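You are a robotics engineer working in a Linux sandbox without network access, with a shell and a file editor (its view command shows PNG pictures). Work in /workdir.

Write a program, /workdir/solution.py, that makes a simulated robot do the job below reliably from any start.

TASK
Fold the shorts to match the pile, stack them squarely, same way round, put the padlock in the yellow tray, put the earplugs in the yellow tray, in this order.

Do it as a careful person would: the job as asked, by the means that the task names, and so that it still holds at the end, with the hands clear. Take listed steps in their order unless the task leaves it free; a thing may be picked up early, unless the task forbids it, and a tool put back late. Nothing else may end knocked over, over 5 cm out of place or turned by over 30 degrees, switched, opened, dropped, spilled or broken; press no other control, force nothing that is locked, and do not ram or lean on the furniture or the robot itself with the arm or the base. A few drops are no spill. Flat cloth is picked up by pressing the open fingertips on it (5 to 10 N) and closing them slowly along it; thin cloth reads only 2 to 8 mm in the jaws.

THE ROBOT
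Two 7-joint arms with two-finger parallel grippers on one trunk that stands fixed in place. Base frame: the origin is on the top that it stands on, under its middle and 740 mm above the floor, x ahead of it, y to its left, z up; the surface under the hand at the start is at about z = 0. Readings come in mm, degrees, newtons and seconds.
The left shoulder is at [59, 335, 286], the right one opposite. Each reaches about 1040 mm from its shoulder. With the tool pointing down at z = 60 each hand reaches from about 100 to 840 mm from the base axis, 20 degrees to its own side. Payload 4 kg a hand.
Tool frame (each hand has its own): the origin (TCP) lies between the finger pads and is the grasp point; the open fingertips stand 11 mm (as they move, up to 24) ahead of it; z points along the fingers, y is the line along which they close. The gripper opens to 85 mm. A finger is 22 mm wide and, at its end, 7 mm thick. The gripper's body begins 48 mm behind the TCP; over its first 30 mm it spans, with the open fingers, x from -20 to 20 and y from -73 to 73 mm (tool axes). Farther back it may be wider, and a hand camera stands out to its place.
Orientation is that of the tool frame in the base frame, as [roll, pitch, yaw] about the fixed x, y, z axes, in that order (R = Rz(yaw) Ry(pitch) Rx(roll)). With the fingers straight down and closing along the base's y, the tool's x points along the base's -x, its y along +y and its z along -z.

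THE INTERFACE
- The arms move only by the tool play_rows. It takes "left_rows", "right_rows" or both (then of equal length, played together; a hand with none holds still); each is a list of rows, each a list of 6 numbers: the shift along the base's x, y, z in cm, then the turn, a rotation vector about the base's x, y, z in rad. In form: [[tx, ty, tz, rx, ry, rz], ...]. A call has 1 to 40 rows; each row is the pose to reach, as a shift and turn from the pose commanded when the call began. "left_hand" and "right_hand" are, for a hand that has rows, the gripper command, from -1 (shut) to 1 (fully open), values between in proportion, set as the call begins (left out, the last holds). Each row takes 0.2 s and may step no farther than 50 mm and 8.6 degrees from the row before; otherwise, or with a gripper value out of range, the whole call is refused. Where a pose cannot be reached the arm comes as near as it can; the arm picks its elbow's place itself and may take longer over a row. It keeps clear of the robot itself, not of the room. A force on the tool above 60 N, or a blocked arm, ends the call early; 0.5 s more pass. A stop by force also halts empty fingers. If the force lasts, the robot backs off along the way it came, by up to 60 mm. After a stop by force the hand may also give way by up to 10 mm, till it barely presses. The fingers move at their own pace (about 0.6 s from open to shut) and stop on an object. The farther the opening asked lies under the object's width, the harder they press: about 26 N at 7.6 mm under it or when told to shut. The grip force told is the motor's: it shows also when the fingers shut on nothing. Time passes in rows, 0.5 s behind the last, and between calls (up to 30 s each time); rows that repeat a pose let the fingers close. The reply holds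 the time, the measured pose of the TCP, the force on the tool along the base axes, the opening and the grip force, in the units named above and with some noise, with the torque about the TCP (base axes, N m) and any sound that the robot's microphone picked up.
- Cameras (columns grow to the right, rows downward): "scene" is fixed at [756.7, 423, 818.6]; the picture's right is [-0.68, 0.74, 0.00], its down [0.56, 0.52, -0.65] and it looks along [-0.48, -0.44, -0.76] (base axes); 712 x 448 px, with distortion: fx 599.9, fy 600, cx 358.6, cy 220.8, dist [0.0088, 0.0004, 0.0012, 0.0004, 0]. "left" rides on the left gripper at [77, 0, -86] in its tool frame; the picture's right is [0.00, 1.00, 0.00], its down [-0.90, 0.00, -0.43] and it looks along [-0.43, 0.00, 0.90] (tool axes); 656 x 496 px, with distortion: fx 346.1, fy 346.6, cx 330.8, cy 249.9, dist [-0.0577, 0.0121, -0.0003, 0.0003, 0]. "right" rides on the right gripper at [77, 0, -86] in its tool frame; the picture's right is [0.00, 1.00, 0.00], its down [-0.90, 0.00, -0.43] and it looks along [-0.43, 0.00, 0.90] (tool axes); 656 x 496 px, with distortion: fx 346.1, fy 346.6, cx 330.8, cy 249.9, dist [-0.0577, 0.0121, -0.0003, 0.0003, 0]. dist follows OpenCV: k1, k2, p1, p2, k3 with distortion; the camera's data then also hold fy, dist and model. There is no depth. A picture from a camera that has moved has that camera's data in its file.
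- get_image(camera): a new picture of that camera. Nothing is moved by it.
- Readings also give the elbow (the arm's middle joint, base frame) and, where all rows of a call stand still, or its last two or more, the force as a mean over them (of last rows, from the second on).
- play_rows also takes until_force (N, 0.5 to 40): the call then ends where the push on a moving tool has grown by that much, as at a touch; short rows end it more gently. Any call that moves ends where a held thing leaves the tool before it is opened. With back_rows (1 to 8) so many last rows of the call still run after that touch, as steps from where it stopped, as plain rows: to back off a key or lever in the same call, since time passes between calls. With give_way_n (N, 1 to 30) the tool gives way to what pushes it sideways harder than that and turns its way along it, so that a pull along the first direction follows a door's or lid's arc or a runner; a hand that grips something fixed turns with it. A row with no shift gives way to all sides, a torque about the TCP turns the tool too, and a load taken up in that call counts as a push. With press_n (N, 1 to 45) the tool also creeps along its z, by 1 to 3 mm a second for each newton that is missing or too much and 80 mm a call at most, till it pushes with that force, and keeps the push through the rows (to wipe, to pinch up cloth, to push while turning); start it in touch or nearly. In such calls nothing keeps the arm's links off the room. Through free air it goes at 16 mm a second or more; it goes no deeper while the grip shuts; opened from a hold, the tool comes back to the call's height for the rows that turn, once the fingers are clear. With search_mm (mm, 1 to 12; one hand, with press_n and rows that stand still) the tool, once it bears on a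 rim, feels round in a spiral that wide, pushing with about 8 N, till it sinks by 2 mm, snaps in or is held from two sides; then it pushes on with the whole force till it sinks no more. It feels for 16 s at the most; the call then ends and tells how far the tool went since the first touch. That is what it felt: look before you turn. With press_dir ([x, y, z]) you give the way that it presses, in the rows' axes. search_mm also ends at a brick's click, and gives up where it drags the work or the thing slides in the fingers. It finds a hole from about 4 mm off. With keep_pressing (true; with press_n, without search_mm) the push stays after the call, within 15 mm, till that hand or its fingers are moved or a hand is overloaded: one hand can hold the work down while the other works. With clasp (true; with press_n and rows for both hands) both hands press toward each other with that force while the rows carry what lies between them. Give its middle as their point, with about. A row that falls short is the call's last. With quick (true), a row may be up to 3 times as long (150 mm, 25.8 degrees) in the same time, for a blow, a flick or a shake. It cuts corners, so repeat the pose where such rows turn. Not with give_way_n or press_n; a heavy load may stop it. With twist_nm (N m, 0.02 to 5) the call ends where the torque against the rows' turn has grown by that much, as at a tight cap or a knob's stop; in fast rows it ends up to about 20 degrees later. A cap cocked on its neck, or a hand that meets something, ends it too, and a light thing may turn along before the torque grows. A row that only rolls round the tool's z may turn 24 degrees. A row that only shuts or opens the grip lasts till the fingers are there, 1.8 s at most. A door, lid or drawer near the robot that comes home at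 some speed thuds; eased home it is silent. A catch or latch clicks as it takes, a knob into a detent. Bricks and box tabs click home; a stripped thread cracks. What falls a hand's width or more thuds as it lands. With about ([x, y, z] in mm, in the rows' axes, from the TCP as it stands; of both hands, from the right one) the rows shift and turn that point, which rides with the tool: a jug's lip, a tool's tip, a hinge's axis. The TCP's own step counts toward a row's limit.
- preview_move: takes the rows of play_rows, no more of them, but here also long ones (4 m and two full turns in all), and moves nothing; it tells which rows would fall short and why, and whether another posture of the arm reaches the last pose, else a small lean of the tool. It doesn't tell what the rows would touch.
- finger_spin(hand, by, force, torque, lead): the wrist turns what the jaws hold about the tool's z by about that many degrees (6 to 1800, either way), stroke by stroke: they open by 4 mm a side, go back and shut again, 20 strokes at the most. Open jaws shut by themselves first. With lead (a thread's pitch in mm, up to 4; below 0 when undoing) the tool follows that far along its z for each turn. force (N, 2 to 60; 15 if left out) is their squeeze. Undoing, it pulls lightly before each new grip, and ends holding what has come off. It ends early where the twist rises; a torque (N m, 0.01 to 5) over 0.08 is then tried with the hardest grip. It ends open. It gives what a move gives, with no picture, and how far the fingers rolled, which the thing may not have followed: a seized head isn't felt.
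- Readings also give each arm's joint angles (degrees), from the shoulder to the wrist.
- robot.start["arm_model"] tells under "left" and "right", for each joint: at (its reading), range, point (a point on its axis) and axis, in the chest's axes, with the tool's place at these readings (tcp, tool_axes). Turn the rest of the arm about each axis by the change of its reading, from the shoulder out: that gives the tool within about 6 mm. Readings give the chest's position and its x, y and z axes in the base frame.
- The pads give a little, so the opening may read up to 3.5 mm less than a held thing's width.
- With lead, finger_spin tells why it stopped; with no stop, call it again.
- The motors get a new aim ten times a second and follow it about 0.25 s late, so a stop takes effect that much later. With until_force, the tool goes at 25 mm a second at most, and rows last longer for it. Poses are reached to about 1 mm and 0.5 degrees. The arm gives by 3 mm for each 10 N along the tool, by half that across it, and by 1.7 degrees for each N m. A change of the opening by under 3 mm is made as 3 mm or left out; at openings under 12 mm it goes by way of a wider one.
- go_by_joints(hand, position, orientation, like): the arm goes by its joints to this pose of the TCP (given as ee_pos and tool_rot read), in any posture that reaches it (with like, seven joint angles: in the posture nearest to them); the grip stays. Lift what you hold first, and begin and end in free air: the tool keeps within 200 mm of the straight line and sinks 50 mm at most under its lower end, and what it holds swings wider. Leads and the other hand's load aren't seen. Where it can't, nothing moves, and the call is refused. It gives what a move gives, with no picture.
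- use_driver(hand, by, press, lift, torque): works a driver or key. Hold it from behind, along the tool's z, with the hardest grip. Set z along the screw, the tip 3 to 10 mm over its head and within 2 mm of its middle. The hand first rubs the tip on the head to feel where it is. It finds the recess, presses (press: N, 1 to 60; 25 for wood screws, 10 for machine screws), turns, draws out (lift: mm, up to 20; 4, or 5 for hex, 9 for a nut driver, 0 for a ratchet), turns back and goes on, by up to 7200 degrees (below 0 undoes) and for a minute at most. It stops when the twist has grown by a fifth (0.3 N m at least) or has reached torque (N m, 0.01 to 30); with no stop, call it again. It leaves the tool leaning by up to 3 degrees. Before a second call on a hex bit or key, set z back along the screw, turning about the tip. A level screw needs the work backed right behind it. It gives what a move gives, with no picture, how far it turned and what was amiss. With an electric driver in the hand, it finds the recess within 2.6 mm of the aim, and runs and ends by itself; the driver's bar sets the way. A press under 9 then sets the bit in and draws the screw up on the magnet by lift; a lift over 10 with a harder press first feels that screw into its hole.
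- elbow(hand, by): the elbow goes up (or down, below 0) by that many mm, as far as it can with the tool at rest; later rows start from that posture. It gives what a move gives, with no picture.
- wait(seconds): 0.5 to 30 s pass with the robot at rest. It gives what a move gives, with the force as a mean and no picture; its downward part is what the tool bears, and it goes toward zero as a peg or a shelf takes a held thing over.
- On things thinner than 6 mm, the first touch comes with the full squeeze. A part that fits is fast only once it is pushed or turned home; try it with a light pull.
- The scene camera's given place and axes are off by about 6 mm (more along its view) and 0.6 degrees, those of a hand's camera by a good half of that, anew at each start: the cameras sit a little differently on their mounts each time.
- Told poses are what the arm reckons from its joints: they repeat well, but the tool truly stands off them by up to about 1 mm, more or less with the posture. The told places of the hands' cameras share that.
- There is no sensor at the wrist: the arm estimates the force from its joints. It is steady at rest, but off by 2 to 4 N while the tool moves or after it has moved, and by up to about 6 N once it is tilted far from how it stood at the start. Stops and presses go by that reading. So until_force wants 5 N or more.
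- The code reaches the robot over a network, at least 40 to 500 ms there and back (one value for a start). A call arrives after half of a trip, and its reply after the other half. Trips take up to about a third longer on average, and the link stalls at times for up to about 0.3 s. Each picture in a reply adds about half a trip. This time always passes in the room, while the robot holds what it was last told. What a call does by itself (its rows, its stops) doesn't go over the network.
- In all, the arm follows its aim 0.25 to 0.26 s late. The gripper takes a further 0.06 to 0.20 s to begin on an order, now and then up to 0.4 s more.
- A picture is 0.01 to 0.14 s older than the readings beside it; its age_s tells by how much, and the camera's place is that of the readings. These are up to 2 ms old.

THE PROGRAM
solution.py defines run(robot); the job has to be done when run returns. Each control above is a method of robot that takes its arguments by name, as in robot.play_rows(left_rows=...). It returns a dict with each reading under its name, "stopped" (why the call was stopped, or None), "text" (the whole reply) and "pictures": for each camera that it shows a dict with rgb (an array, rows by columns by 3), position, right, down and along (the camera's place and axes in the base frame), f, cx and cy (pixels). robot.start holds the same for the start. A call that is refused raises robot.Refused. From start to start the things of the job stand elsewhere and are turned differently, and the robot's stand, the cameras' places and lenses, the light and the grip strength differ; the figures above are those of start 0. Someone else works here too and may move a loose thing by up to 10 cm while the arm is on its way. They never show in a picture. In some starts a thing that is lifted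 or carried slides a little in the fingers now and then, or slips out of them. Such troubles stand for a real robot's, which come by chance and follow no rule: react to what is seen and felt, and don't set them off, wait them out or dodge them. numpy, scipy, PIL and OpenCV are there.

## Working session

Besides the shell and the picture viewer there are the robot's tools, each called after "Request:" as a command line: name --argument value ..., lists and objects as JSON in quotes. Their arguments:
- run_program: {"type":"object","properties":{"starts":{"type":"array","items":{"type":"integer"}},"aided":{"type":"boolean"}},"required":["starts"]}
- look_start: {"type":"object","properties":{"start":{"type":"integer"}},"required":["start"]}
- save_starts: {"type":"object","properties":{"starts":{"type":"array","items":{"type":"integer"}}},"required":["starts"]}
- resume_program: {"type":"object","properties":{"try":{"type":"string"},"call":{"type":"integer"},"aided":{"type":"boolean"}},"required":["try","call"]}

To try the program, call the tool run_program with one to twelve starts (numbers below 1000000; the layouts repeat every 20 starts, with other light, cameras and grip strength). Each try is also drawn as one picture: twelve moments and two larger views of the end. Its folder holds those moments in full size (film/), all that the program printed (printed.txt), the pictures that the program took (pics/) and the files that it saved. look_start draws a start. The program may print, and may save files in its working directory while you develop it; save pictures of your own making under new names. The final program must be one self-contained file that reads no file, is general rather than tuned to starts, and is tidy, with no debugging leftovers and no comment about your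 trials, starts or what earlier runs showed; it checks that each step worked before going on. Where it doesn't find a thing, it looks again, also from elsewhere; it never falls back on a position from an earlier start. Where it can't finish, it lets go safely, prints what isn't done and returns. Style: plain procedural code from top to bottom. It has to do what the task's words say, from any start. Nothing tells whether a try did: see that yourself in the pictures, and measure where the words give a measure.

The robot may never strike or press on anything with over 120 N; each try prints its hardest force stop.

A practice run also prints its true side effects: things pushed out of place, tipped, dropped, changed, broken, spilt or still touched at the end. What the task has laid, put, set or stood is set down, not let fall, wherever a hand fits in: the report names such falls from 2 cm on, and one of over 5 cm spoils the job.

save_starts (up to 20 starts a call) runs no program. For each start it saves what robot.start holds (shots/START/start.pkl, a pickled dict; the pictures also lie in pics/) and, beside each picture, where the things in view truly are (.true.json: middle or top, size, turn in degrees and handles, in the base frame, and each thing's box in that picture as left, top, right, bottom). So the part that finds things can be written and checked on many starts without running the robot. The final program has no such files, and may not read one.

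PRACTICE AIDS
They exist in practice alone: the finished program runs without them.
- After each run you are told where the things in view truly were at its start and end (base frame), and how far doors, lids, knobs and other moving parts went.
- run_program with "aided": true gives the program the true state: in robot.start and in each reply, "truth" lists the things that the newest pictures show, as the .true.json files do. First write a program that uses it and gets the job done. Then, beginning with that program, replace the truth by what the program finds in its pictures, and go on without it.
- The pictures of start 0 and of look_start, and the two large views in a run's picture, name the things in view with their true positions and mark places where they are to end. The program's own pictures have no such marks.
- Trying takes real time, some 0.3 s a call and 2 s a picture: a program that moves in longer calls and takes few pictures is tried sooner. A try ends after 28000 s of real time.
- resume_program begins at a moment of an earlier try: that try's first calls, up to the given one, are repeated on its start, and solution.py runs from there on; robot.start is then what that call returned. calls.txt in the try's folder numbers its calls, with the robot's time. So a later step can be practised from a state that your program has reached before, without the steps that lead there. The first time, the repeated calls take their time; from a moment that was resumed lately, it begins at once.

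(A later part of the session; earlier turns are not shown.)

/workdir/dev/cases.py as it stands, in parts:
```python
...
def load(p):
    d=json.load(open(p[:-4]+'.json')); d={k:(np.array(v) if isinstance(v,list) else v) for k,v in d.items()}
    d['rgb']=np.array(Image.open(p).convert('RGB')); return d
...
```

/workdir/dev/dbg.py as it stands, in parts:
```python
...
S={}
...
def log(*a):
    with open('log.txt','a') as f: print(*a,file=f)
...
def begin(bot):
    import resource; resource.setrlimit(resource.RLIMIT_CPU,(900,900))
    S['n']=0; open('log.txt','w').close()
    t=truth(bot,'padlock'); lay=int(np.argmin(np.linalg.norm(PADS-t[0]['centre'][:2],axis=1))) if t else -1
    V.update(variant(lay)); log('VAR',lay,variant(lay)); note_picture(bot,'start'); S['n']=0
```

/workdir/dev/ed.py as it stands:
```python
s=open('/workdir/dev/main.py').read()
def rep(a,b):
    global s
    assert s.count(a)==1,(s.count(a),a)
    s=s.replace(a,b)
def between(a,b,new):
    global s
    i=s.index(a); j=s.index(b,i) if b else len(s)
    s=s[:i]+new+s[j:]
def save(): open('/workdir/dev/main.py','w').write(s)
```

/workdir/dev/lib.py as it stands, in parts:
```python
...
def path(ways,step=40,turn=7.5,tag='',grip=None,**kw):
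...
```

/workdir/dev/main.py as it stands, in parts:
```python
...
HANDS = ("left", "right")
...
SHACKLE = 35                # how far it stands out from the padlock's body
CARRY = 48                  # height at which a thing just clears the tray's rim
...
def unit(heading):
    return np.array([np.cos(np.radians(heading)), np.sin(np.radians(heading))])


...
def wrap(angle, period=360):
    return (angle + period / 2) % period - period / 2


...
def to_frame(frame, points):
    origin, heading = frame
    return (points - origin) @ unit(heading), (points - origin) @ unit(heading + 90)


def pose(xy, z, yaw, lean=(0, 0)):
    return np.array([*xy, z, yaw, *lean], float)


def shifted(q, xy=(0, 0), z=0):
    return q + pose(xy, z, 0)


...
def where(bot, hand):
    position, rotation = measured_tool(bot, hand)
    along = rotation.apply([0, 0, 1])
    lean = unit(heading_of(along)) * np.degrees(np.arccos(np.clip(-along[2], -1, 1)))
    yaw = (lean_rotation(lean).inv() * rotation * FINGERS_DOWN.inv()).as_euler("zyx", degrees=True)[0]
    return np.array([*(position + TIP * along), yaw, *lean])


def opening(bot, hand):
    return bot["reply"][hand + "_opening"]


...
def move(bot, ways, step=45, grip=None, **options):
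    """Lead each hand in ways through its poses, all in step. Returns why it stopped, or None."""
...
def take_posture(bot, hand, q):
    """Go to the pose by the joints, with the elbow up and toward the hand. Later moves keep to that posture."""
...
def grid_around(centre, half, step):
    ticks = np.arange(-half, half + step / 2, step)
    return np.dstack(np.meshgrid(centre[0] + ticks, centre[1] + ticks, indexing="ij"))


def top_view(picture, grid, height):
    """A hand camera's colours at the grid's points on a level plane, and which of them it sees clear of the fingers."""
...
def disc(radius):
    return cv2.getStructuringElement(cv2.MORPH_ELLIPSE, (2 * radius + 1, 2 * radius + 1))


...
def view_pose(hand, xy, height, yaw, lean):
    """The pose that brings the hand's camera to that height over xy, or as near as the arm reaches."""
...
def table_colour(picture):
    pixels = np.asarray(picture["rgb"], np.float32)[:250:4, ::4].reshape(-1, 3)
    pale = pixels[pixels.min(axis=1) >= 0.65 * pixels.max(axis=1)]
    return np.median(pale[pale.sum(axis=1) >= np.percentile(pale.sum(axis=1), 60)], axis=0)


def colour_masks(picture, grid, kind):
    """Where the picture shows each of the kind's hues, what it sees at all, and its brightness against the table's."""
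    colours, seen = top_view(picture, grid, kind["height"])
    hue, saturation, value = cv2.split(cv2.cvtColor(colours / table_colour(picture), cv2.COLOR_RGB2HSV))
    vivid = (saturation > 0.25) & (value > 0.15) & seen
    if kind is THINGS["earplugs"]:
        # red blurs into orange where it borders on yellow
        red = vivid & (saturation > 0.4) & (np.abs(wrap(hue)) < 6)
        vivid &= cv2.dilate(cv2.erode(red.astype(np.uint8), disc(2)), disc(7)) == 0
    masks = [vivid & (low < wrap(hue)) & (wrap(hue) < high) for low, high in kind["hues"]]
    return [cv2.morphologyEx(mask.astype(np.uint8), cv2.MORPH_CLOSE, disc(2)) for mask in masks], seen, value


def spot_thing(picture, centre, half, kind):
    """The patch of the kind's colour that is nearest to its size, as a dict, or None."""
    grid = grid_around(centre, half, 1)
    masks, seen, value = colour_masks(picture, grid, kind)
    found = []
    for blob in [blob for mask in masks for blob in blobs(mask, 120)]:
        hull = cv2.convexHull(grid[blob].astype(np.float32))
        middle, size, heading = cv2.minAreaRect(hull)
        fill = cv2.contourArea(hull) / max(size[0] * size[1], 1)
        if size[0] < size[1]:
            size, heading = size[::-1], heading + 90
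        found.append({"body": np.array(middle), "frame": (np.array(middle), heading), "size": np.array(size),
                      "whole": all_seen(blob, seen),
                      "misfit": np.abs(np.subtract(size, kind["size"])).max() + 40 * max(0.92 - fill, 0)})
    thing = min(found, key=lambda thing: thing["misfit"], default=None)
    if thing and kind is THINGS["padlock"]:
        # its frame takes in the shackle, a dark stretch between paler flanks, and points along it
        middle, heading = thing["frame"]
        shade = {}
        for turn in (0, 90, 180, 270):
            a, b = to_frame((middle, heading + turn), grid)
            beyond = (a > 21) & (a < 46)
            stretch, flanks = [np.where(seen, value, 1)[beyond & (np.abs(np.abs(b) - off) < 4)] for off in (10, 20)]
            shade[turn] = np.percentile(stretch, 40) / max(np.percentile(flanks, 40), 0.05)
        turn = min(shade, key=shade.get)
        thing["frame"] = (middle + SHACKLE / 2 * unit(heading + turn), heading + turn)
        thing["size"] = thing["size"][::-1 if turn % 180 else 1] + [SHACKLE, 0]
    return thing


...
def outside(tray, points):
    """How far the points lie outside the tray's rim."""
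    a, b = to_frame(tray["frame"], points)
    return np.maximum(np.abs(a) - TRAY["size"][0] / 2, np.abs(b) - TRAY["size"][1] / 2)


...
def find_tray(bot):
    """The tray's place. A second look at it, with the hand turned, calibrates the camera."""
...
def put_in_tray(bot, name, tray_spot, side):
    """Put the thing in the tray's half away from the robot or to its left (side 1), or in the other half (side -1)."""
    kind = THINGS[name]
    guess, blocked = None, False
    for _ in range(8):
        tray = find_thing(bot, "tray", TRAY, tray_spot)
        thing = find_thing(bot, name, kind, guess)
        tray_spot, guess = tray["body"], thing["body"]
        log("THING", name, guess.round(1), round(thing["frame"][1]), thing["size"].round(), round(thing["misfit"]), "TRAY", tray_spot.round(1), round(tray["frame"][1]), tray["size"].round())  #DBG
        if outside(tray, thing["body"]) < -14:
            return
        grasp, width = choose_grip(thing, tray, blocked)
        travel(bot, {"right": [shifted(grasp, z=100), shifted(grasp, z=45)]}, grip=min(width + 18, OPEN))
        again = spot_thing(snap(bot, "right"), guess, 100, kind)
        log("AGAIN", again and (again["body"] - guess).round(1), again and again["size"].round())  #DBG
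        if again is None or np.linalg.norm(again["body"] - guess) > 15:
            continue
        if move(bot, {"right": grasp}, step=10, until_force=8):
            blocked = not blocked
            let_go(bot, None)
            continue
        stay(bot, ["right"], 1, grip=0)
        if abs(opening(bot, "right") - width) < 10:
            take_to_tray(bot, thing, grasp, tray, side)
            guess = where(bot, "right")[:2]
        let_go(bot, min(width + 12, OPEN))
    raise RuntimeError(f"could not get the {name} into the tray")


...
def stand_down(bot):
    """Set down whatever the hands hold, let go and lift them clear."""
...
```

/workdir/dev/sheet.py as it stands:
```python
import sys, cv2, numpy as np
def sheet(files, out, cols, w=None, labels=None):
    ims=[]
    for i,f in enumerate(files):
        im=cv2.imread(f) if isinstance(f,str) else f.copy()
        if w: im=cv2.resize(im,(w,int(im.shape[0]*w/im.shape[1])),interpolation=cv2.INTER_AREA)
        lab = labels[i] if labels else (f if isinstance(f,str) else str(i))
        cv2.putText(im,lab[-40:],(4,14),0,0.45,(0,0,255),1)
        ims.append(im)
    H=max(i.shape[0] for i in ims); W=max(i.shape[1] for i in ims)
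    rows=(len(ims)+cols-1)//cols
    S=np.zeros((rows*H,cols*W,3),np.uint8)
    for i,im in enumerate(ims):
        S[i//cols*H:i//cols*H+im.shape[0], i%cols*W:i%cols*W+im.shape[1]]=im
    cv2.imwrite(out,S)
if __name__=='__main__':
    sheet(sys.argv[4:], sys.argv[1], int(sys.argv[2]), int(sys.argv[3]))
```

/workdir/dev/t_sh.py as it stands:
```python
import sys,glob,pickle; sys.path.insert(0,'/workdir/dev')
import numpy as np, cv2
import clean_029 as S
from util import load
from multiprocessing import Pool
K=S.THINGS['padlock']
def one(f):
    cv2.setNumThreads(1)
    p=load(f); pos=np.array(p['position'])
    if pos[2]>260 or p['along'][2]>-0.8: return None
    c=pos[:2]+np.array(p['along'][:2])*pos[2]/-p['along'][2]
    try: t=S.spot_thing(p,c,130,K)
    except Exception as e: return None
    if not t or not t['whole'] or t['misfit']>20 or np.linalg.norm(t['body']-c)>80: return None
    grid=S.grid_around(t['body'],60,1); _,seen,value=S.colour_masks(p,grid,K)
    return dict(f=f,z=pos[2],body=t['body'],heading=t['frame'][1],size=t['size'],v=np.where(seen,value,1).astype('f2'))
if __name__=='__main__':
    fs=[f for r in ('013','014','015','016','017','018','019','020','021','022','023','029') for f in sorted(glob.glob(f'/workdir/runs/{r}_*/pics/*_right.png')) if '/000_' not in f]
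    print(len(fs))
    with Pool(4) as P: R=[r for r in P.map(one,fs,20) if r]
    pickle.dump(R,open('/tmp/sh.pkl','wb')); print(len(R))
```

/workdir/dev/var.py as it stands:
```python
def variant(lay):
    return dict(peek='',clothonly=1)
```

```bash
cd /workdir && cat > dev/t_sh2.py <<'EOF'
import sys,pickle; sys.path.insert(0,'/workdir/dev')
import numpy as np, cv2, clean_029 as S
from sheet import sheet
R=pickle.load(open('/tmp/sh.pkl','rb'))
g=S.grid_around([0,0],60,1)
def shades(r,kind):
    v=r['v'].astype('f4'); out=[]
    for turn in (0,90,180,270):
        a,b=S.to_frame((0,r['heading']+turn),g); be=(a>21)&(a<46)
        if kind=='old':
            s,f=[v[be&(abs(abs(b)-o)<4)] for o in (10,20)]; out.append(np.percentile(s,40)/max(np.percentile(f,40),.05))
        elif kind[0]=='p':
            s,f=v[be&(abs(b)<14)],v[be&(abs(abs(b)-20)<4)]; q=int(kind[1:]); out.append(np.percentile(s,q)/max(np.percentile(f,q),.05))
        elif kind[0]=='l':
            q=int(kind[1:]); lanes=[np.percentile(v[be&(abs(b-o)<2.5)],q) for o in range(-12,13,3)]
            f=v[be&(abs(abs(b)-20)<4)]; out.append(min(lanes)/max(np.percentile(f,q),.05))
    return np.array(out)
side=[ '029_start98' in r['f'] and int(r['f'].split('/')[-1][:3])>100 for r in R]
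for kind in ('old','p5','p10','p15','l30','l40','l50'):
    m=[];bad=[];ms=[]
    for r,sd in zip(R,side):
        s=shades(r,kind)
        if sd:
            k=np.argmin([abs(S.wrap(r['heading']+t-(-101 if r['body'][0]>450 else -82))) for t in (0,90,180,270)])
            ms.append(round(float(np.delete(s,k).min()-s[k]),2))
        else:
            m.append(s[1:].min()-s[0])
            if m[-1]<.15: bad.append((r['f'][14:].replace('/pics/',':')[:-10],round(float(m[-1]),2)))
    print(kind,np.percentile(m,[0,2,10,50]).round(2),bad,'\n   side',ms)
EOF
python3 dev/t_sh2.py
```

```text
old [-0.09 -0.03  0.05  0.24] [('013_start23:106', 0.03), ('013_start29:106', 0.1), ('013_start31:105', 0.09), ('020_start61:084', 0.11), ('020_start62:110', 0.08), ('020_start70:118', 0.05), ('020_start70:126', 0.01), ('020_start71:107', 0.12), ('021_start63:109', 0.06), ('021_start63:117', 0.03), ('021_start69:109', 0.15), ('021_start73:082', 0.13), ('021_start73:127', 0.01), ('021_start74:116', 0.04), ('021_start75:118', -0.03), ('021_start76:090', 0.06), ('021_start78:124', -0.02), ('021_start79:108', 0.13), ('022_start63:125', 0.12), ('022_start64:137', 0.1), ('022_start67:133', 0.05), ('022_start75:136', 0.02), ('022_start78:133', -0.0), ('022_start79:124', 0.07), ('023_start80:094', 0.13), ('023_start83:118', 0.11), ('023_start84:093', 0.1), ('023_start85:126', 0.02), ('023_start86:127', -0.09), ('023_start87:125', 0.0), ('023_start89:093', 0.14), ('023_start90:120', 0.11), ('023_start90:128', -0.02), ('029_start140:095', 0.13), ('029_start142:092', 0.12), ('029_start143:118', 0.15), ('029_start143:135', 0.07), ('029_start92:093', 0.14), ('029_start93:135', 0.02), ('029_start94:126', -0.03), ('029_start99:120', -0.07)] 
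   side [-0.27, -0.13, -0.29, -0.3, -0.27, -0.13, 0.1, -0.11, -0.04, -0.07, 0.02, -0.06, 0.04, 0.0, 0.02, 0.03, -0.01, 0.01, 0.01, -0.01, 0.09, -0.15]
p5 [-1.   -0.38 -0.09  0.34] [('013_start23:106', 0.11), ('013_start28:084', -0.35), ('013_start29:106', 0.13), ('013_start31:105', -0.14), ('013_start37:112', 0.0), ('020_start62:110', -0.7), ('020_start67:115', -0.19), ('020_start70:118', -0.34), ('020_start70:126', 0.13), ('020_start71:107', -0.2), ('021_start63:109', 0.05), ('021_start63:117', -0.14), ('021_start73:127', -0.14), ('021_start75:118', -0.03), ('021_start76:090', -0.27), ('021_start78:124', 0.0), ('022_start63:125', 0.06), ('022_start63:133', -0.09), ('022_start64:137', 0.12), ('022_start67:133', 0.06), ('022_start75:136', -0.16), ('022_start78:133', 0.04), ('023_start80:144', 0.11), ('023_start83:118', 0.03), ('023_start85:126', -0.09), ('023_start86:127', -0.17), ('023_start87:125', -0.38), ('023_start89:119', 0.05), ('029_start140:135', 0.1), ('029_start143:118', -1.0), ('029_start143:125', -0.74), ('029_start143:135', -0.01), ('029_start93:135', -0.21), ('029_start94:126', 0.06), ('029_start95:128', -0.19), ('029_start99:120', -0.09)] 
   side [-0.02, -0.13, -0.0, 0.08, -0.02, 0.11, 0.23, 0.19, 0.22, 0.25, 0.2, 0.26, 0.32, 0.3, 0.36, 0.34, 0.31, 0.29, 0.39, 0.5, 0.46, 0.37]
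p10 [-0.26 -0.21 -0.03  0.33] [('013_start23:106', 0.03), ('013_start28:084', 0.13), ('013_start29:106', 0.08), ('013_start31:105', -0.01), ('013_start37:112', -0.0), ('020_start62:110', -0.03), ('020_start67:115', -0.22), ('020_start69:109', 0.13), ('020_start70:118', -0.23), ('020_start70:126', 0.13), ('020_start71:107', 0.12), ('021_start63:109', 0.07), ('021_start63:117', -0.19), ('021_start73:127', -0.1), ('021_start74:116', 0.14), ('021_start75:118', -0.05), ('021_start76:090', -0.12), ('021_start78:124', 0.08), ('022_start63:125', 0.14), ('022_start63:133', -0.16), ('022_start64:137', 0.08), ('022_start75:136', -0.08), ('022_start78:133', 0.1), ('022_start79:124', 0.12), ('023_start80:144', 0.13), ('023_start83:118', 0.12), ('023_start85:126', 0.13), ('023_start86:127', -0.03), ('023_start87:125', -0.26), ('023_start89:119', 0.1), ('023_start90:128', 0.09), ('029_start140:135', 0.11), ('029_start143:118', -0.25), ('029_start143:125', -0.18), ('029_start143:135', -0.1), ('029_start93:135', -0.17), ('029_start94:126', 0.08), ('029_start95:128', -0.1), ('029_start99:120', -0.11)] 
   side [-0.1, -0.24, -0.11, -0.09, -0.06, 0.07, 0.15, 0.17, 0.12, 0.21, 0.18, 0.23, 0.27, 0.25, 0.36, 0.27, 0.25, 0.23, 0.33, 0.44, 0.43, 0.3]
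p15 [-0.23 -0.14 -0.02  0.3 ] [('013_start23:106', 0.08), ('013_start29:106', 0.06), ('013_start31:105', 0.03), ('013_start37:112', -0.02), ('020_start62:110', 0.0), ('020_start67:115', -0.19), ('020_start70:118', -0.1), ('020_start70:126', 0.08), ('020_start71:107', -0.03), ('021_start63:109', 0.05), ('021_start63:117', -0.07), ('021_start73:127', -0.13), ('021_start74:116', 0.08), ('021_start75:118', -0.03), ('021_start76:090', 0.06), ('021_start78:124', 0.06), ('022_start63:125', 0.11), ('022_start63:133', -0.06), ('022_start64:137', 0.08), ('022_start75:136', -0.14), ('022_start78:133', 0.09), ('022_start79:124', 0.12), ('023_start83:118', 0.11), ('023_start84:093', 0.15), ('023_start85:126', 0.08), ('023_start86:127', -0.04), ('023_start87:125', -0.2), ('023_start89:119', 0.07), ('023_start90:120', 0.14), ('023_start90:128', 0.05), ('029_start140:135', 0.15), ('029_start143:118', -0.08), ('029_start143:125', -0.23), ('029_start143:135', -0.08), ('029_start93:135', -0.12), ('029_start94:126', 0.06), ('029_start95:128', -0.06), ('029_start99:120', -0.14)] 
   side [-0.13, -0.34, -0.18, -0.12, -0.1, 0.01, 0.07, 0.14, 0.09, 0.17, 0.09, 0.21, 0.22, 0.21, 0.31, 0.23, 0.18, 0.2, 0.28, 0.36, 0.38, 0.25]
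l30 [-0.44 -0.33  0.03  0.3 ] [('013_start28:090', 0.13), ('013_start29:106', 0.07), ('013_start31:105', -0.13), ('020_start62:110', -0.44), ('020_start67:115', -0.12), ('020_start70:118', -0.05), ('020_start70:126', 0.04), ('020_start71:107', -0.17), ('021_start63:117', 0.03), ('021_start73:127', 0.05), ('021_start74:116', 0.06), ('021_start75:118', -0.06), ('021_start76:090', -0.06), ('021_start78:124', 0.03), ('022_start63:133', 0.06), ('022_start64:137', 0.01), ('022_start67:133', 0.07), ('022_start75:136', -0.03), ('022_start78:133', 0.05), ('023_start85:126', 0.06), ('023_start86:127', -0.03), ('023_start87:125', -0.02), ('023_start90:128', -0.0), ('029_start143:118', -0.39), ('029_start143:125', -0.37), ('029_start143:135', 0.1), ('029_start93:135', 0.05), ('029_start94:126', 0.04), ('029_start95:128', 0.01), ('029_start99:120', -0.39)] 
   side [-0.14, -0.03, -0.2, -0.12, -0.15, 0.2, 0.15, 0.21, 0.17, 0.18, 0.32, 0.33, 0.25, 0.25, 0.36, 0.28, 0.27, 0.16, 0.32, 0.36, 0.4, 0.21]
l40 [-0.41 -0.28  0.03  0.29] [('013_start29:106', 0.13), ('013_start31:105', -0.19), ('020_start61:084', 0.15), ('020_start62:110', -0.27), ('020_start67:115', 0.07), ('020_start70:118', 0.02), ('020_start70:126', 0.03), ('020_start71:107', -0.28), ('021_start63:117', 0.04), ('021_start73:127', 0.06), ('021_start74:116', 0.04), ('021_start75:118', -0.03), ('021_start76:090', -0.13), ('021_start78:124', -0.01), ('022_start64:135', 0.14), ('022_start64:137', 0.04), ('022_start67:133', 0.06), ('022_start75:136', -0.02), ('022_start78:133', 0.03), ('023_start85:126', 0.06), ('023_start86:127', -0.11), ('023_start87:125', -0.02), ('023_start90:128', -0.03), ('029_start140:095', 0.14), ('029_start141:097', 0.15), ('029_start142:092', 0.1), ('029_start143:118', -0.32), ('029_start143:125', -0.31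), ('029_start143:135', 0.07), ('029_start93:135', 0.03), ('029_start94:126', -0.02), ('029_start95:128', 0.14), ('029_start99:120', -0.41)] 
   side [-0.1, 0.02, -0.16, -0.16, -0.19, 0.2, 0.17, 0.25, 0.2, 0.16, 0.29, 0.33, 0.26, 0.19, 0.29, 0.31, 0.26, 0.12, 0.29, 0.3, 0.35, 0.21]
l50 [-0.49 -0.42 -0.02  0.24] [('013_start31:105', -0.4), ('020_start61:084', 0.09), ('020_start62:110', 0.06), ('020_start67:115', 0.05), ('020_start70:118', -0.25), ('020_start70:126', 0.04), ('020_start71:084', 0.1), ('020_start71:107', -0.49), ('021_start63:117', -0.04), ('021_start73:127', -0.02), ('021_start74:116', -0.05), ('021_start75:118', -0.08), ('021_start76:090', -0.06), ('021_start78:124', -0.15), ('022_start63:133', 0.06), ('022_start64:135', 0.06), ('022_start64:137', 0.06), ('022_start67:133', -0.03), ('022_start75:136', 0.02), ('022_start78:133', 0.03), ('023_start80:094', 0.12), ('023_start85:126', 0.06), ('023_start86:127', -0.04), ('023_start87:125', 0.02), ('023_start90:128', -0.12), ('029_start140:095', 0.07), ('029_start141:095', 0.13), ('029_start141:097', 0.14), ('029_start142:092', 0.08), ('029_start143:118', -0.43), ('029_start143:125', -0.48), ('029_start143:135', -0.08), ('029_start93:135', 0.03), ('029_start94:126', -0.11), ('029_start95:128', 0.0), ('029_start99:094', 0.15), ('029_start99:120', -0.45)] 
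   side [-0.09, 0.06, 0.11, 0.13, 0.04, 0.16, 0.05, 0.22, 0.29, 0.26, 0.24, 0.28, 0.28, 0.17, 0.22, 0.34, 0.32, 0.19, 0.29, 0.28, 0.35, 0.18]
```

```bash
cd /workdir && python3 - <<'EOF'
s=open('dev/t_sh.py').read()
s=s.replace("    return dict(f=f,","    col=S.top_view(p,grid,17)[0]; sat=cv2.cvtColor(col/S.table_colour(p),cv2.COLOR_RGB2HSV)[...,1]\n    return dict(sat=sat.astype('f2'),col=col.astype('u1'),f=f,")
s=s.replace("if pos[2]>260 or p['along'][2]>-0.8","if pos[2]>260 or p['along'][2]>-0.7").replace("-c)>80","-c)>110").replace("c,130,K","c,160,K")
open('dev/t_sh.py','w').write(s)
s=open('dev/t_sh2.py').read()
s=s.replace("v=r['v'].astype('f4'); out=[]","v=r['v'].astype('f4'); out=[]\n    kind,th=kind\n    v=np.where(r['sat']<th,v,1)")
s=s.replace("for kind in ('old','p5','p10','p15','l30','l40','l50'):","ring=np.linalg.norm(g,axis=2); ring=(ring>28)&(ring<40)\nintray=[(r['sat'][ring]>.3).mean()>.6 for r in R]; print(len(R),sum(intray))\nfor kind in [('old',9)]+[(k,t) for k in ('p5','p10','p15','l30') for t in (.35,.5)]:")
s=s.replace("for r,sd in zip(R,side):","for r,sd,it in zip(R,side,intray):\n        if it: continue")
s=s.replace("m[-1]<.15","m[-1]<.12")
open('dev/t_sh2.py','w').write(s)
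EOF
python3 dev/t_sh.py; python3 dev/t_sh2.py
```

```text
1450
272
272 114
('old', 9) [0.06 0.11 0.16 0.24] [('020_start61:084', 0.11), ('021_start76:090', 0.06), ('022_start64:137', 0.1), ('023_start84:093', 0.1)] 
   side [-0.08, -0.27, -0.13, -0.29, -0.3, -0.27, -0.13, 0.1, -0.11, -0.04, -0.07, 0.02, -0.06, 0.04, 0.0, 0.02, 0.03, -0.01, 0.01]
('p5', 0.35) [-1.52  0.18  0.23  0.34] [('013_start28:084', -0.35), ('021_start76:090', -1.52)] 
   side [0.29, -0.0, -0.01, 0.02, 0.09, 0.0, 0.13, 0.26, 0.19, 0.21, 0.25, 0.3, 0.26, 0.32, 0.3, 0.37, 0.34, 0.31, 0.29]
('p5', 0.5) [-0.35  0.18  0.22  0.34] [('013_start28:084', -0.35), ('021_start76:090', -0.27)] 
   side [0.29, -0.02, -0.2, 0.0, 0.03, -0.01, 0.11, 0.25, 0.19, 0.16, 0.25, 0.27, 0.26, 0.32, 0.3, 0.36, 0.34, 0.31, 0.29]
('p10', 0.35) [-0.19  0.17  0.22  0.32] [('021_start76:090', -0.19)] 
   side [0.25, -0.07, 0.24, -0.24, 0.0, -0.05, 0.11, 0.16, 0.17, 0.15, 0.21, 0.22, 0.23, 0.27, 0.25, 0.36, 0.27, 0.25, 0.23]
('p10', 0.5) [0.13 0.17 0.22 0.32] [] 
   side [0.25, -0.08, 0.03, -0.09, -0.02, -0.06, 0.09, 0.14, 0.17, 0.11, 0.21, 0.21, 0.23, 0.27, 0.25, 0.36, 0.27, 0.25, 0.23]
('p15', 0.35) [-0.02  0.17  0.21  0.31] [('021_start76:090', -0.02)] 
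   side [0.19, -0.22, 0.24, -0.27, -0.17, -0.29, 0.1, 0.1, 0.14, 0.11, 0.17, 0.11, 0.21, 0.22, 0.21, 0.31, 0.23, 0.18, 0.2]
('p15', 0.5) [-0.04  0.17  0.21  0.31] [('021_start76:090', -0.04)] 
   side [0.19, -0.17, 0.22, -0.34, -0.22, -0.1, 0.04, 0.1, 0.14, 0.11, 0.17, 0.12, 0.21, 0.22, 0.21, 0.31, 0.23, 0.18, 0.2]
('l30', 0.35) [-0.47  0.17  0.22  0.32] [('021_start76:090', -0.47), ('022_start64:135', 0.11)] 
   side [0.25, -0.09, 0.16, -0.07, -0.05, -0.18, 0.22, 0.28, 0.27, 0.22, 0.18, 0.38, 0.33, 0.25, 0.25, 0.36, 0.28, 0.27, 0.16]
('l30', 0.5) [-0.03  0.16  0.22  0.32] [('021_start76:090', -0.03), ('022_start64:135', 0.11)] 
   side [0.24, -0.14, 0.18, -0.12, -0.13, -0.2, 0.22, 0.27, 0.26, 0.22, 0.18, 0.37, 0.33, 0.25, 0.25, 0.36, 0.28, 0.27, 0.16]
```

```bash
cd /workdir && python3 - <<'EOF'
import sys,pickle; sys.path.insert(0,'dev')
import numpy as np,cv2
from sheet import sheet
R=pickle.load(open('/tmp/sh.pkl','rb'))
sel=[r for r in R if '029_start98' in r['f'] and 100<int(r['f'].split('/')[-1][:3])<126]+[r for r in R if any(k in r['f'] for k in('021_start76/pics/090','013_start28/pics/084','022_start64/pics/135'))]
ims=[cv2.resize(r['col'][:,:,::-1].copy(),None,fx=2.4,fy=2.4) for r in sel]
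sheet(ims,'dev/s.jpg',4,labels=[r['f'][14:].replace('/pics/',':')[:-10]+' '+str(r['size'].round()) for r in sel])
EOF
```

```text
(no output)
```

View /workdir/dev/s.jpg

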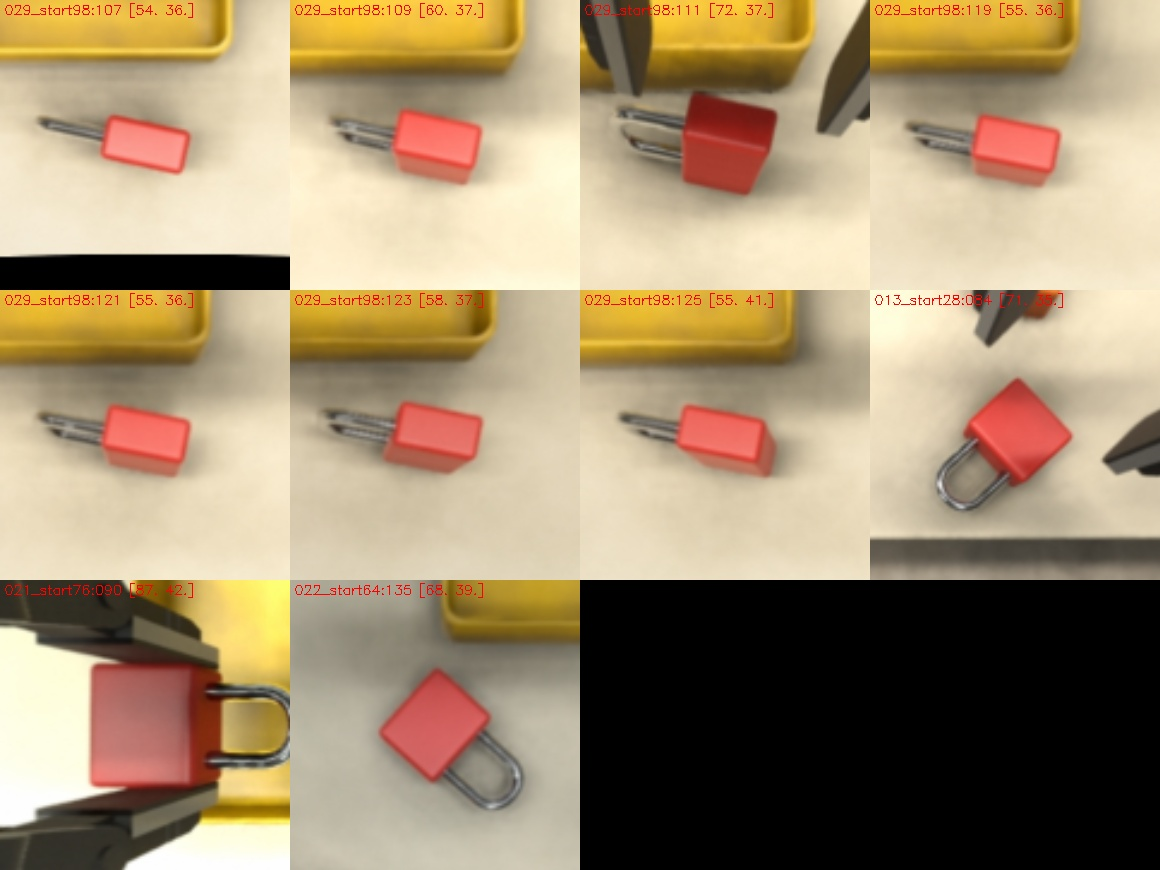

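```bash
cd /workdir && cat > dev/t_sh3.py <<'EOF'
import sys,pickle; sys.path.insert(0,'/workdir/dev')
import numpy as np, cv2, clean_029 as S
R=pickle.load(open('/tmp/sh.pkl','rb'))
g=S.grid_around([0,0],60,1); ring=np.linalg.norm(g,axis=2); ring=(ring>28)&(ring<40)
def score(r,rad,th,rel):
    v=r['v'].astype('f4'); bh=cv2.morphologyEx(v,cv2.MORPH_BLACKHAT,S.disc(rad))
    if rel: bh=bh/(v+bh+.05)
    bh=bh*(r['sat']<th); out=[]
    for turn in (0,90,180,270):
        a,b=S.to_frame((0,r['heading']+turn),g); out.append(bh[(a>21)&(a<46)&(abs(b)<15)].mean())
    return np.array(out)
for rad,th,rel in [(r,t,l) for r in (4,6) for t in (.4,.6,9) for l in (0,1)]:
    m=[];ms=[];mt=[];bad=[]
    for r in R:
        s=score(r,rad,th,rel); it=(r['sat'][ring]>.3).mean()>.6
        sd='029_start98' in r['f'] and int(r['f'].split('/')[-1][:3])>100
        k=np.argmin([abs(S.wrap(r['heading']+t+(101 if r['body'][0]>450 else 82))) for t in (0,90,180,270)]) if sd else 0
        q=np.delete(s,k).max()/max(s[k],1e-6)
        (mt if it else ms if sd else m).append(q)
        if q>.5 and not it: bad.append((r['f'][14:].replace('/pics/',':')[:-10],round(float(q),2)))
    print(rad,th,rel,'flat',np.percentile(m,[50,98,100]).round(2),'side',np.percentile(ms,[50,90,100]).round(2),'tray',np.percentile(mt,[50,80,90]).round(2),bad[:6])
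EOF
python3 dev/t_sh3.py
```

```text
4 0.4 0 flat [0.15 0.35 4.21] side [0.11 0.23 0.39] tray [2.000000e-01 7.500000e-01 1.770871e+04] [('021_start76:090', 4.21)]
4 0.4 1 flat [0.13 0.26 3.97] side [0.13 0.27 0.38] tray [1.700000e-01 8.000000e-01 2.084214e+04] [('021_start76:090', 3.97)]
4 0.6 0 flat [0.15 0.35 1.54] side [0.21 0.38 0.53] tray [0.21 0.9  4.17] [('021_start76:090', 1.54), ('029_start98:107', 0.53)]
4 0.6 1 flat [0.13 0.28 1.07] side [0.23 0.48 0.53] tray [0.2  0.92 4.72] [('021_start76:090', 1.07), ('029_start98:107', 0.53)]
4 9 0 flat [0.15 0.35 1.81] side [0.24 0.59 0.81] tray [0.78 1.09 1.63] [('021_start76:090', 1.81), ('029_start98:107', 0.81), ('029_start98:109', 0.52), ('029_start98:119', 0.59), ('029_start98:128', 0.6), ('029_start98:139', 0.51)]
4 9 1 flat [0.13 0.28 1.27] side [0.28 0.68 0.77] tray [0.74 1.06 1.54] [('021_start76:090', 1.27), ('029_start98:107', 0.77), ('029_start98:109', 0.65), ('029_start98:119', 0.67), ('029_start98:121', 0.58), ('029_start98:123', 0.55)]
6 0.4 0 flat [0.2  0.47 3.36] side [0.2  0.39 0.54] tray [2.300000e-01 1.260000e+00 3.041913e+04] [('021_start76:090', 3.36), ('023_start86:093', 0.52), ('029_start98:107', 0.54)]
6 0.4 1 flat [0.17 0.33 3.34] side [0.18 0.45 0.53] tray [2.00000e-01 9.60000e-01 3.35576e+04] [('021_start76:090', 3.34), ('029_start98:107', 0.53)]
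6 0.6 0 flat [0.2  0.47 1.14] side [0.25 0.58 0.68] tray [0.26 0.98 4.24] [('021_start76:090', 1.14), ('023_start86:093', 0.52), ('029_start98:107', 0.68), ('029_start98:109', 0.62), ('029_start98:128', 0.57), ('029_start98:139', 0.52)]
6 0.6 1 flat [0.17 0.33 0.88] side [0.34 0.65 0.76] tray [0.25 0.94 4.18] [('021_start76:090', 0.88), ('029_start98:107', 0.67), ('029_start98:109', 0.76), ('029_start98:119', 0.56), ('029_start98:128', 0.65), ('029_start98:139', 0.58)]
6 9 0 flat [0.21 0.47 1.31] side [0.38 0.92 1.03] tray [0.8  1.08 1.47] [('021_start76:090', 1.31), ('023_start86:093', 0.52), ('029_start98:107', 1.03), ('029_start98:109', 0.89), ('029_start98:111', 0.52), ('029_start98:119', 0.9)]
6 9 1 flat [0.18 0.36 1.01] side [0.43 1.02 1.11] tray [0.77 0.98 1.38] [('021_start76:090', 1.01), ('022_start64:137', 0.51), ('029_start98:107', 0.97), ('029_start98:109', 1.06), ('029_start98:111', 0.69), ('029_start98:119', 1.02)]
```

```bash
cd /workdir && cp dev/main.py dev/main_029.py && cat > /tmp/e.py <<'EOF'
exec(open('/workdir/dev/ed.py').read())
rep('''"""Where the picture shows each of the kind's hues, what it sees at all, and its brightness against the table's."""''',
    '''"""Where the picture shows each of the kind's hues, what it sees at all, and where it shows thin dark lines."""''')
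rep('''    return [cv2.morphologyEx(mask.astype(np.uint8), cv2.MORPH_CLOSE, disc(2)) for mask in masks], seen, value
''','''    lines = cv2.morphologyEx(value, cv2.MORPH_BLACKHAT, disc(4)) * (saturation < 0.4) * seen
    return [cv2.morphologyEx(mask.astype(np.uint8), cv2.MORPH_CLOSE, disc(2)) for mask in masks], seen, lines
''')
rep('masks, seen, value = colour_masks','masks, seen, lines = colour_masks')
between('        # its frame takes in the shackle','        thing["frame"] = (middle + SHACKLE','''        # its frame takes in the shackle and points along it
        middle, heading = thing["frame"]
        steel = {}
        for turn in (0, 90, 180, 270):
            a, b = to_frame((middle, heading + turn), grid)
            steel[turn] = lines[(a > 21) & (a < 46) & (np.abs(b) < 15)].sum()
        turn = max(steel, key=steel.get)
''')
rep('''if abs(opening(bot, "right") - width) < 10:''','''if width - 15 < opening(bot, "right") < width + 10:''')
save()
EOF
python3 /tmp/e.py; cat dev/mkexp.sh; sed -n '84,94p' runs/029_start98/calls.txt; cat > dev/exp3.py <<'EOF'

def run(robot):
    bot = {"robot": robot, "reply": robot.start, "camera_error": {hand: np.zeros(2) for hand in HANDS}}
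    S['n']=0; open('log.txt','w').close()
    try:
        tray_spot = find_tray(bot)
        put_in_tray(bot, "padlock", tray_spot, 1)
        put_in_tray(bot, "earplugs", tray_spot, -1)
        print("Done.")
    except (RuntimeError, robot.Refused) as trouble:
        print("Stopped", trouble)
    stand_down(bot)
EOF
cat dev/main.py dev/dbg.py dev/var.py dev/exp3.py > solution.py; python3 -m py_compile solution.py
```

```text
#!/bin/bash
cat /workdir/dev/main.py /workdir/dev/dbg.py /workdir/dev/var.py /workdir/dev/exp2.py - > /workdir/solution.py; python3 -m py_compile /workdir/solution.py; date +%T
84 156.4 s play_rows
85 156.4 s get_image
86 157.7 s play_rows
87 157.8 s get_image
88 159.4 s play_rows
89 159.5 s get_image
90 161.6 s play_rows
91 162.4 s play_rows
92 163.8 s play_rows
93 165.3 s play_rows
94 165.4 s get_image
```

Request:
resume_program --try "029_start98" --call 83 --aided true

```text
start 98: the program ran to its end; ended at 242 s after 69 calls; force stops 0; side effects: none; picture: runs/030_start98/film.png
truly, at the start (base frame, mm): blue work shorts middle [372.0, 295.0, 3.0], its own corners (two of the hem, then the upper outer ends) [[610.0, -22.0, 7.0], [610.0, 612.0, 7.0], [130.0, 493.0, 7.0], [131.0, 100.0, 11.0]], the middle of its top edge [130.0, 295.0, 2.0], 100% lying open; padlock middle [546.0, -61.0, 9.0], turned 103.0 degrees; issue tray top [380.0, -95.0, 4.0], turned 90.0 degrees; earplugs middle [472.0, -255.0, 10.0], turned 173.0 degrees; yellow tray middle [380.0, -95.0, 13.0], turned 90.0 degrees
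truly, at the end (base frame, mm): blue work shorts middle [402.0, 818.0, 42.0], its own corners (two of the hem, then the upper outer ends) [[292.0, 957.0, 32.0], [285.0, 978.0, 24.0], [249.0, 836.0, 35.0], [253.0, 826.0, 56.0]], the middle of its top edge [297.0, 650.0, 44.0], 31% lying open; padlock middle [410.0, -97.0, 23.0], turned -82.0 degrees; issue tray top [380.0, -95.0, 4.0], turned 90.0 degrees; earplugs middle [351.0, -94.0, 14.0], turned -180.0 degrees; yellow tray middle [380.0, -95.0, 13.0], turned 90.0 degrees
Done.
```

```bash
cd /workdir; grep -E '^(THING|ROOM|AGAIN|TRAYAT|   TOBJ|CALIB)' runs/030_start98/log.txt | cut -c1-150; grep -E 'put_in_tray|take_to|let_go' runs/030_start98/log.txt | sed 's/ j\[.*e\[[^]]*\]//' | head -12 | cut -c1-170; tail -3 runs/030_start98/calls.txt
```

```text
   TOBJ padlock [488.0, -89.0, 19.0] -76.0 90
   TOBJ earplugs [472.0, -255.0, 10.0] 173.0 0
   TOBJ yellow tray [380.0, -95.0, 13.0] 90.0 0
CALIB right [-0.5  2. ]
THING padlock [488.3 -75.2] 257 [71. 26.] 4 TRAY [379.5 -96.5] 180 [151. 116.]
ROOM [3. 8.] False
AGAIN [ 2.5 -4.9] [89. 19.]
THING padlock [488.1 -74.9] 258 [71. 26.] 4 TRAY [379.  -96.5] 180 [151. 116.]
ROOM [4. 9.] True
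AGAIN [-1.6  4. ] [73. 38.]
   TOBJ padlock [410.0, -97.0, 64.0] -19.0 90
TRAYAT 0.73 0.0
   TOBJ padlock [410.0, -97.0, 23.0] -80.0 90
THING padlock [403.6 -88.4] 270 [70. 16.] 14 TRAY [379.5 -96.5] 180 [151. 116.]
THING earplugs [ 472.3 -257. ] 83 [56. 39.] 3 TRAY [379.  -96.5] 0 [150. 116.]
ROOM [88. 58.] False
AGAIN [0.3 2.9] [61. 37.]
   TOBJ earplugs [351.0, -93.0, 55.0] 180.0 0
TRAYAT 0.6 0.0
   TOBJ padlock [410.0, -97.0, 23.0] -82.0 90
   TOBJ earplugs [351.0, -94.0, 14.0] -180.0 0
THING earplugs [350.5 -96.4] 90 [57. 39.] 3 TRAY [379.5 -96.5] 180 [151. 116.]
#17 t178.9 put_in_tray r [488.6,-75.0,47.0] [-103,0,0] F[-1.2,-0.3,0.9] o43.9 g0.1
#19 t181.2 put_in_tray r [488.4,-75.1,17.8] [-103,0,0] F[-1.5,-0.2,1.5] o44.5 g0.4 stopped in row 5 (right hand): the force on the tool changed by as much as was asked; t
#20 t182.0 let_go r [488.5,-75.1,17.9] [-103,0,0] F[-1.6,-0.2,1.0] o44.5 g0.1
#21 t183.3 let_go r [488.4,-75.7,109.8] [-103,0,0] F[-1.2,0.4,-0.4] o43.9 g0.1
#26 t190.2 put_in_tray r [484.4,-91.8,48.2] [168,0,0] F[-0.7,0.1,3.0] o85.2 g0.0
#28 t192.7 put_in_tray r [484.2,-91.7,1.9] [168,0,0] F[-1.0,0.4,1.1] o85.2 g0.1
#29 t195.1 put_in_tray r [484.2,-91.4,3.2] [168,0,0] F[-1.3,0.2,3.6] o62.8 g27.4
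#30 t196.6 take_to_tray r [484.3,-92.7,46.8] [167,0,0] F[-0.7,0.6,-0.6] o62.8 g26.9
#31 t198.0 take_to_tray r [407.7,-96.2,48.2] [-180,0,0] F[0.4,0.7,1.0] o62.8 g26.5
#33 t200.3 take_to_tray r [407.1,-96.4,7.1] [-180,0,0] F[0.1,0.1,2.2] o62.8 g27.2
#34 t201.5 let_go r [407.1,-96.5,7.0] [-180,0,0] F[0.0,-0.1,1.8] o84.0 g0.0
#35 t203.3 let_go r [406.7,-96.2,110.4] [-180,0,0] F[-1.5,0.7,1.0] o84.0 g0.1
150 238.7 s get_image
151 239.6 s play_rows
152 241.5 s play_rows
```

```bash
cd /workdir && grep -h '^ROOM' runs/02[012]_*/log.txt | awk '{gsub(/[][]/," ");print int($2)}' | sort -n | head -12 | tr '\n' ' '; cat > dev/exp4.py <<'EOF'

real_take = take_to_tray
def take_to_tray(bot, thing, grasp, tray, side):
    if S.get(('dropped', side)):
        return real_take(bot, thing, grasp, tray, side)
    S['dropped', side] = True
    rng = S['rng']; off = rng.uniform(-14, 10); turn = rng.uniform(-50, 50)
    goal = tray['frame'][0] + 28 * side * unit(45 + wrap(tray["frame"][1] - 45, 180))
    pts = [grasp[:2] + t * (goal - grasp[:2]) for t in np.linspace(0, 1, 200)]
    xy = min(pts, key=lambda p: abs(outside(tray, p) - off))
    log('DROP', round(off), round(turn))
    move(bot, {"right": shifted(grasp, z=CARRY - grasp[2])}, step=15)
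    move(bot, {"right": pose(xy, CARRY, grasp[3] + turn)}, step=25)

def run(robot):
    bot = {"robot": robot, "reply": robot.start, "camera_error": {hand: np.zeros(2) for hand in HANDS}}
    begin(bot); S['rng'] = np.random.default_rng(int(abs(robot.start['right_ee_pos'][0] * 10)))
    take_posture(bot, "left", pose((400, 600), 260, 180))
    take_posture(bot, "right", view_pose("right", [530, -250], 380, 180, 0))
    try:
        tray_spot = find_tray(bot)
        put_in_tray(bot, "padlock", tray_spot, 1)
        put_in_tray(bot, "earplugs", tray_spot, -1)
        print("Done.")
    except (RuntimeError, robot.Refused) as trouble:
        print("Stopped", trouble)
    stand_down(bot)
EOF
cat dev/main.py dev/dbg.py dev/var.py dev/exp4.py > solution.py; python3 -m py_compile solution.py
```

```text
4 6 10 21 24 27 27 27 29 29 29 30 
```

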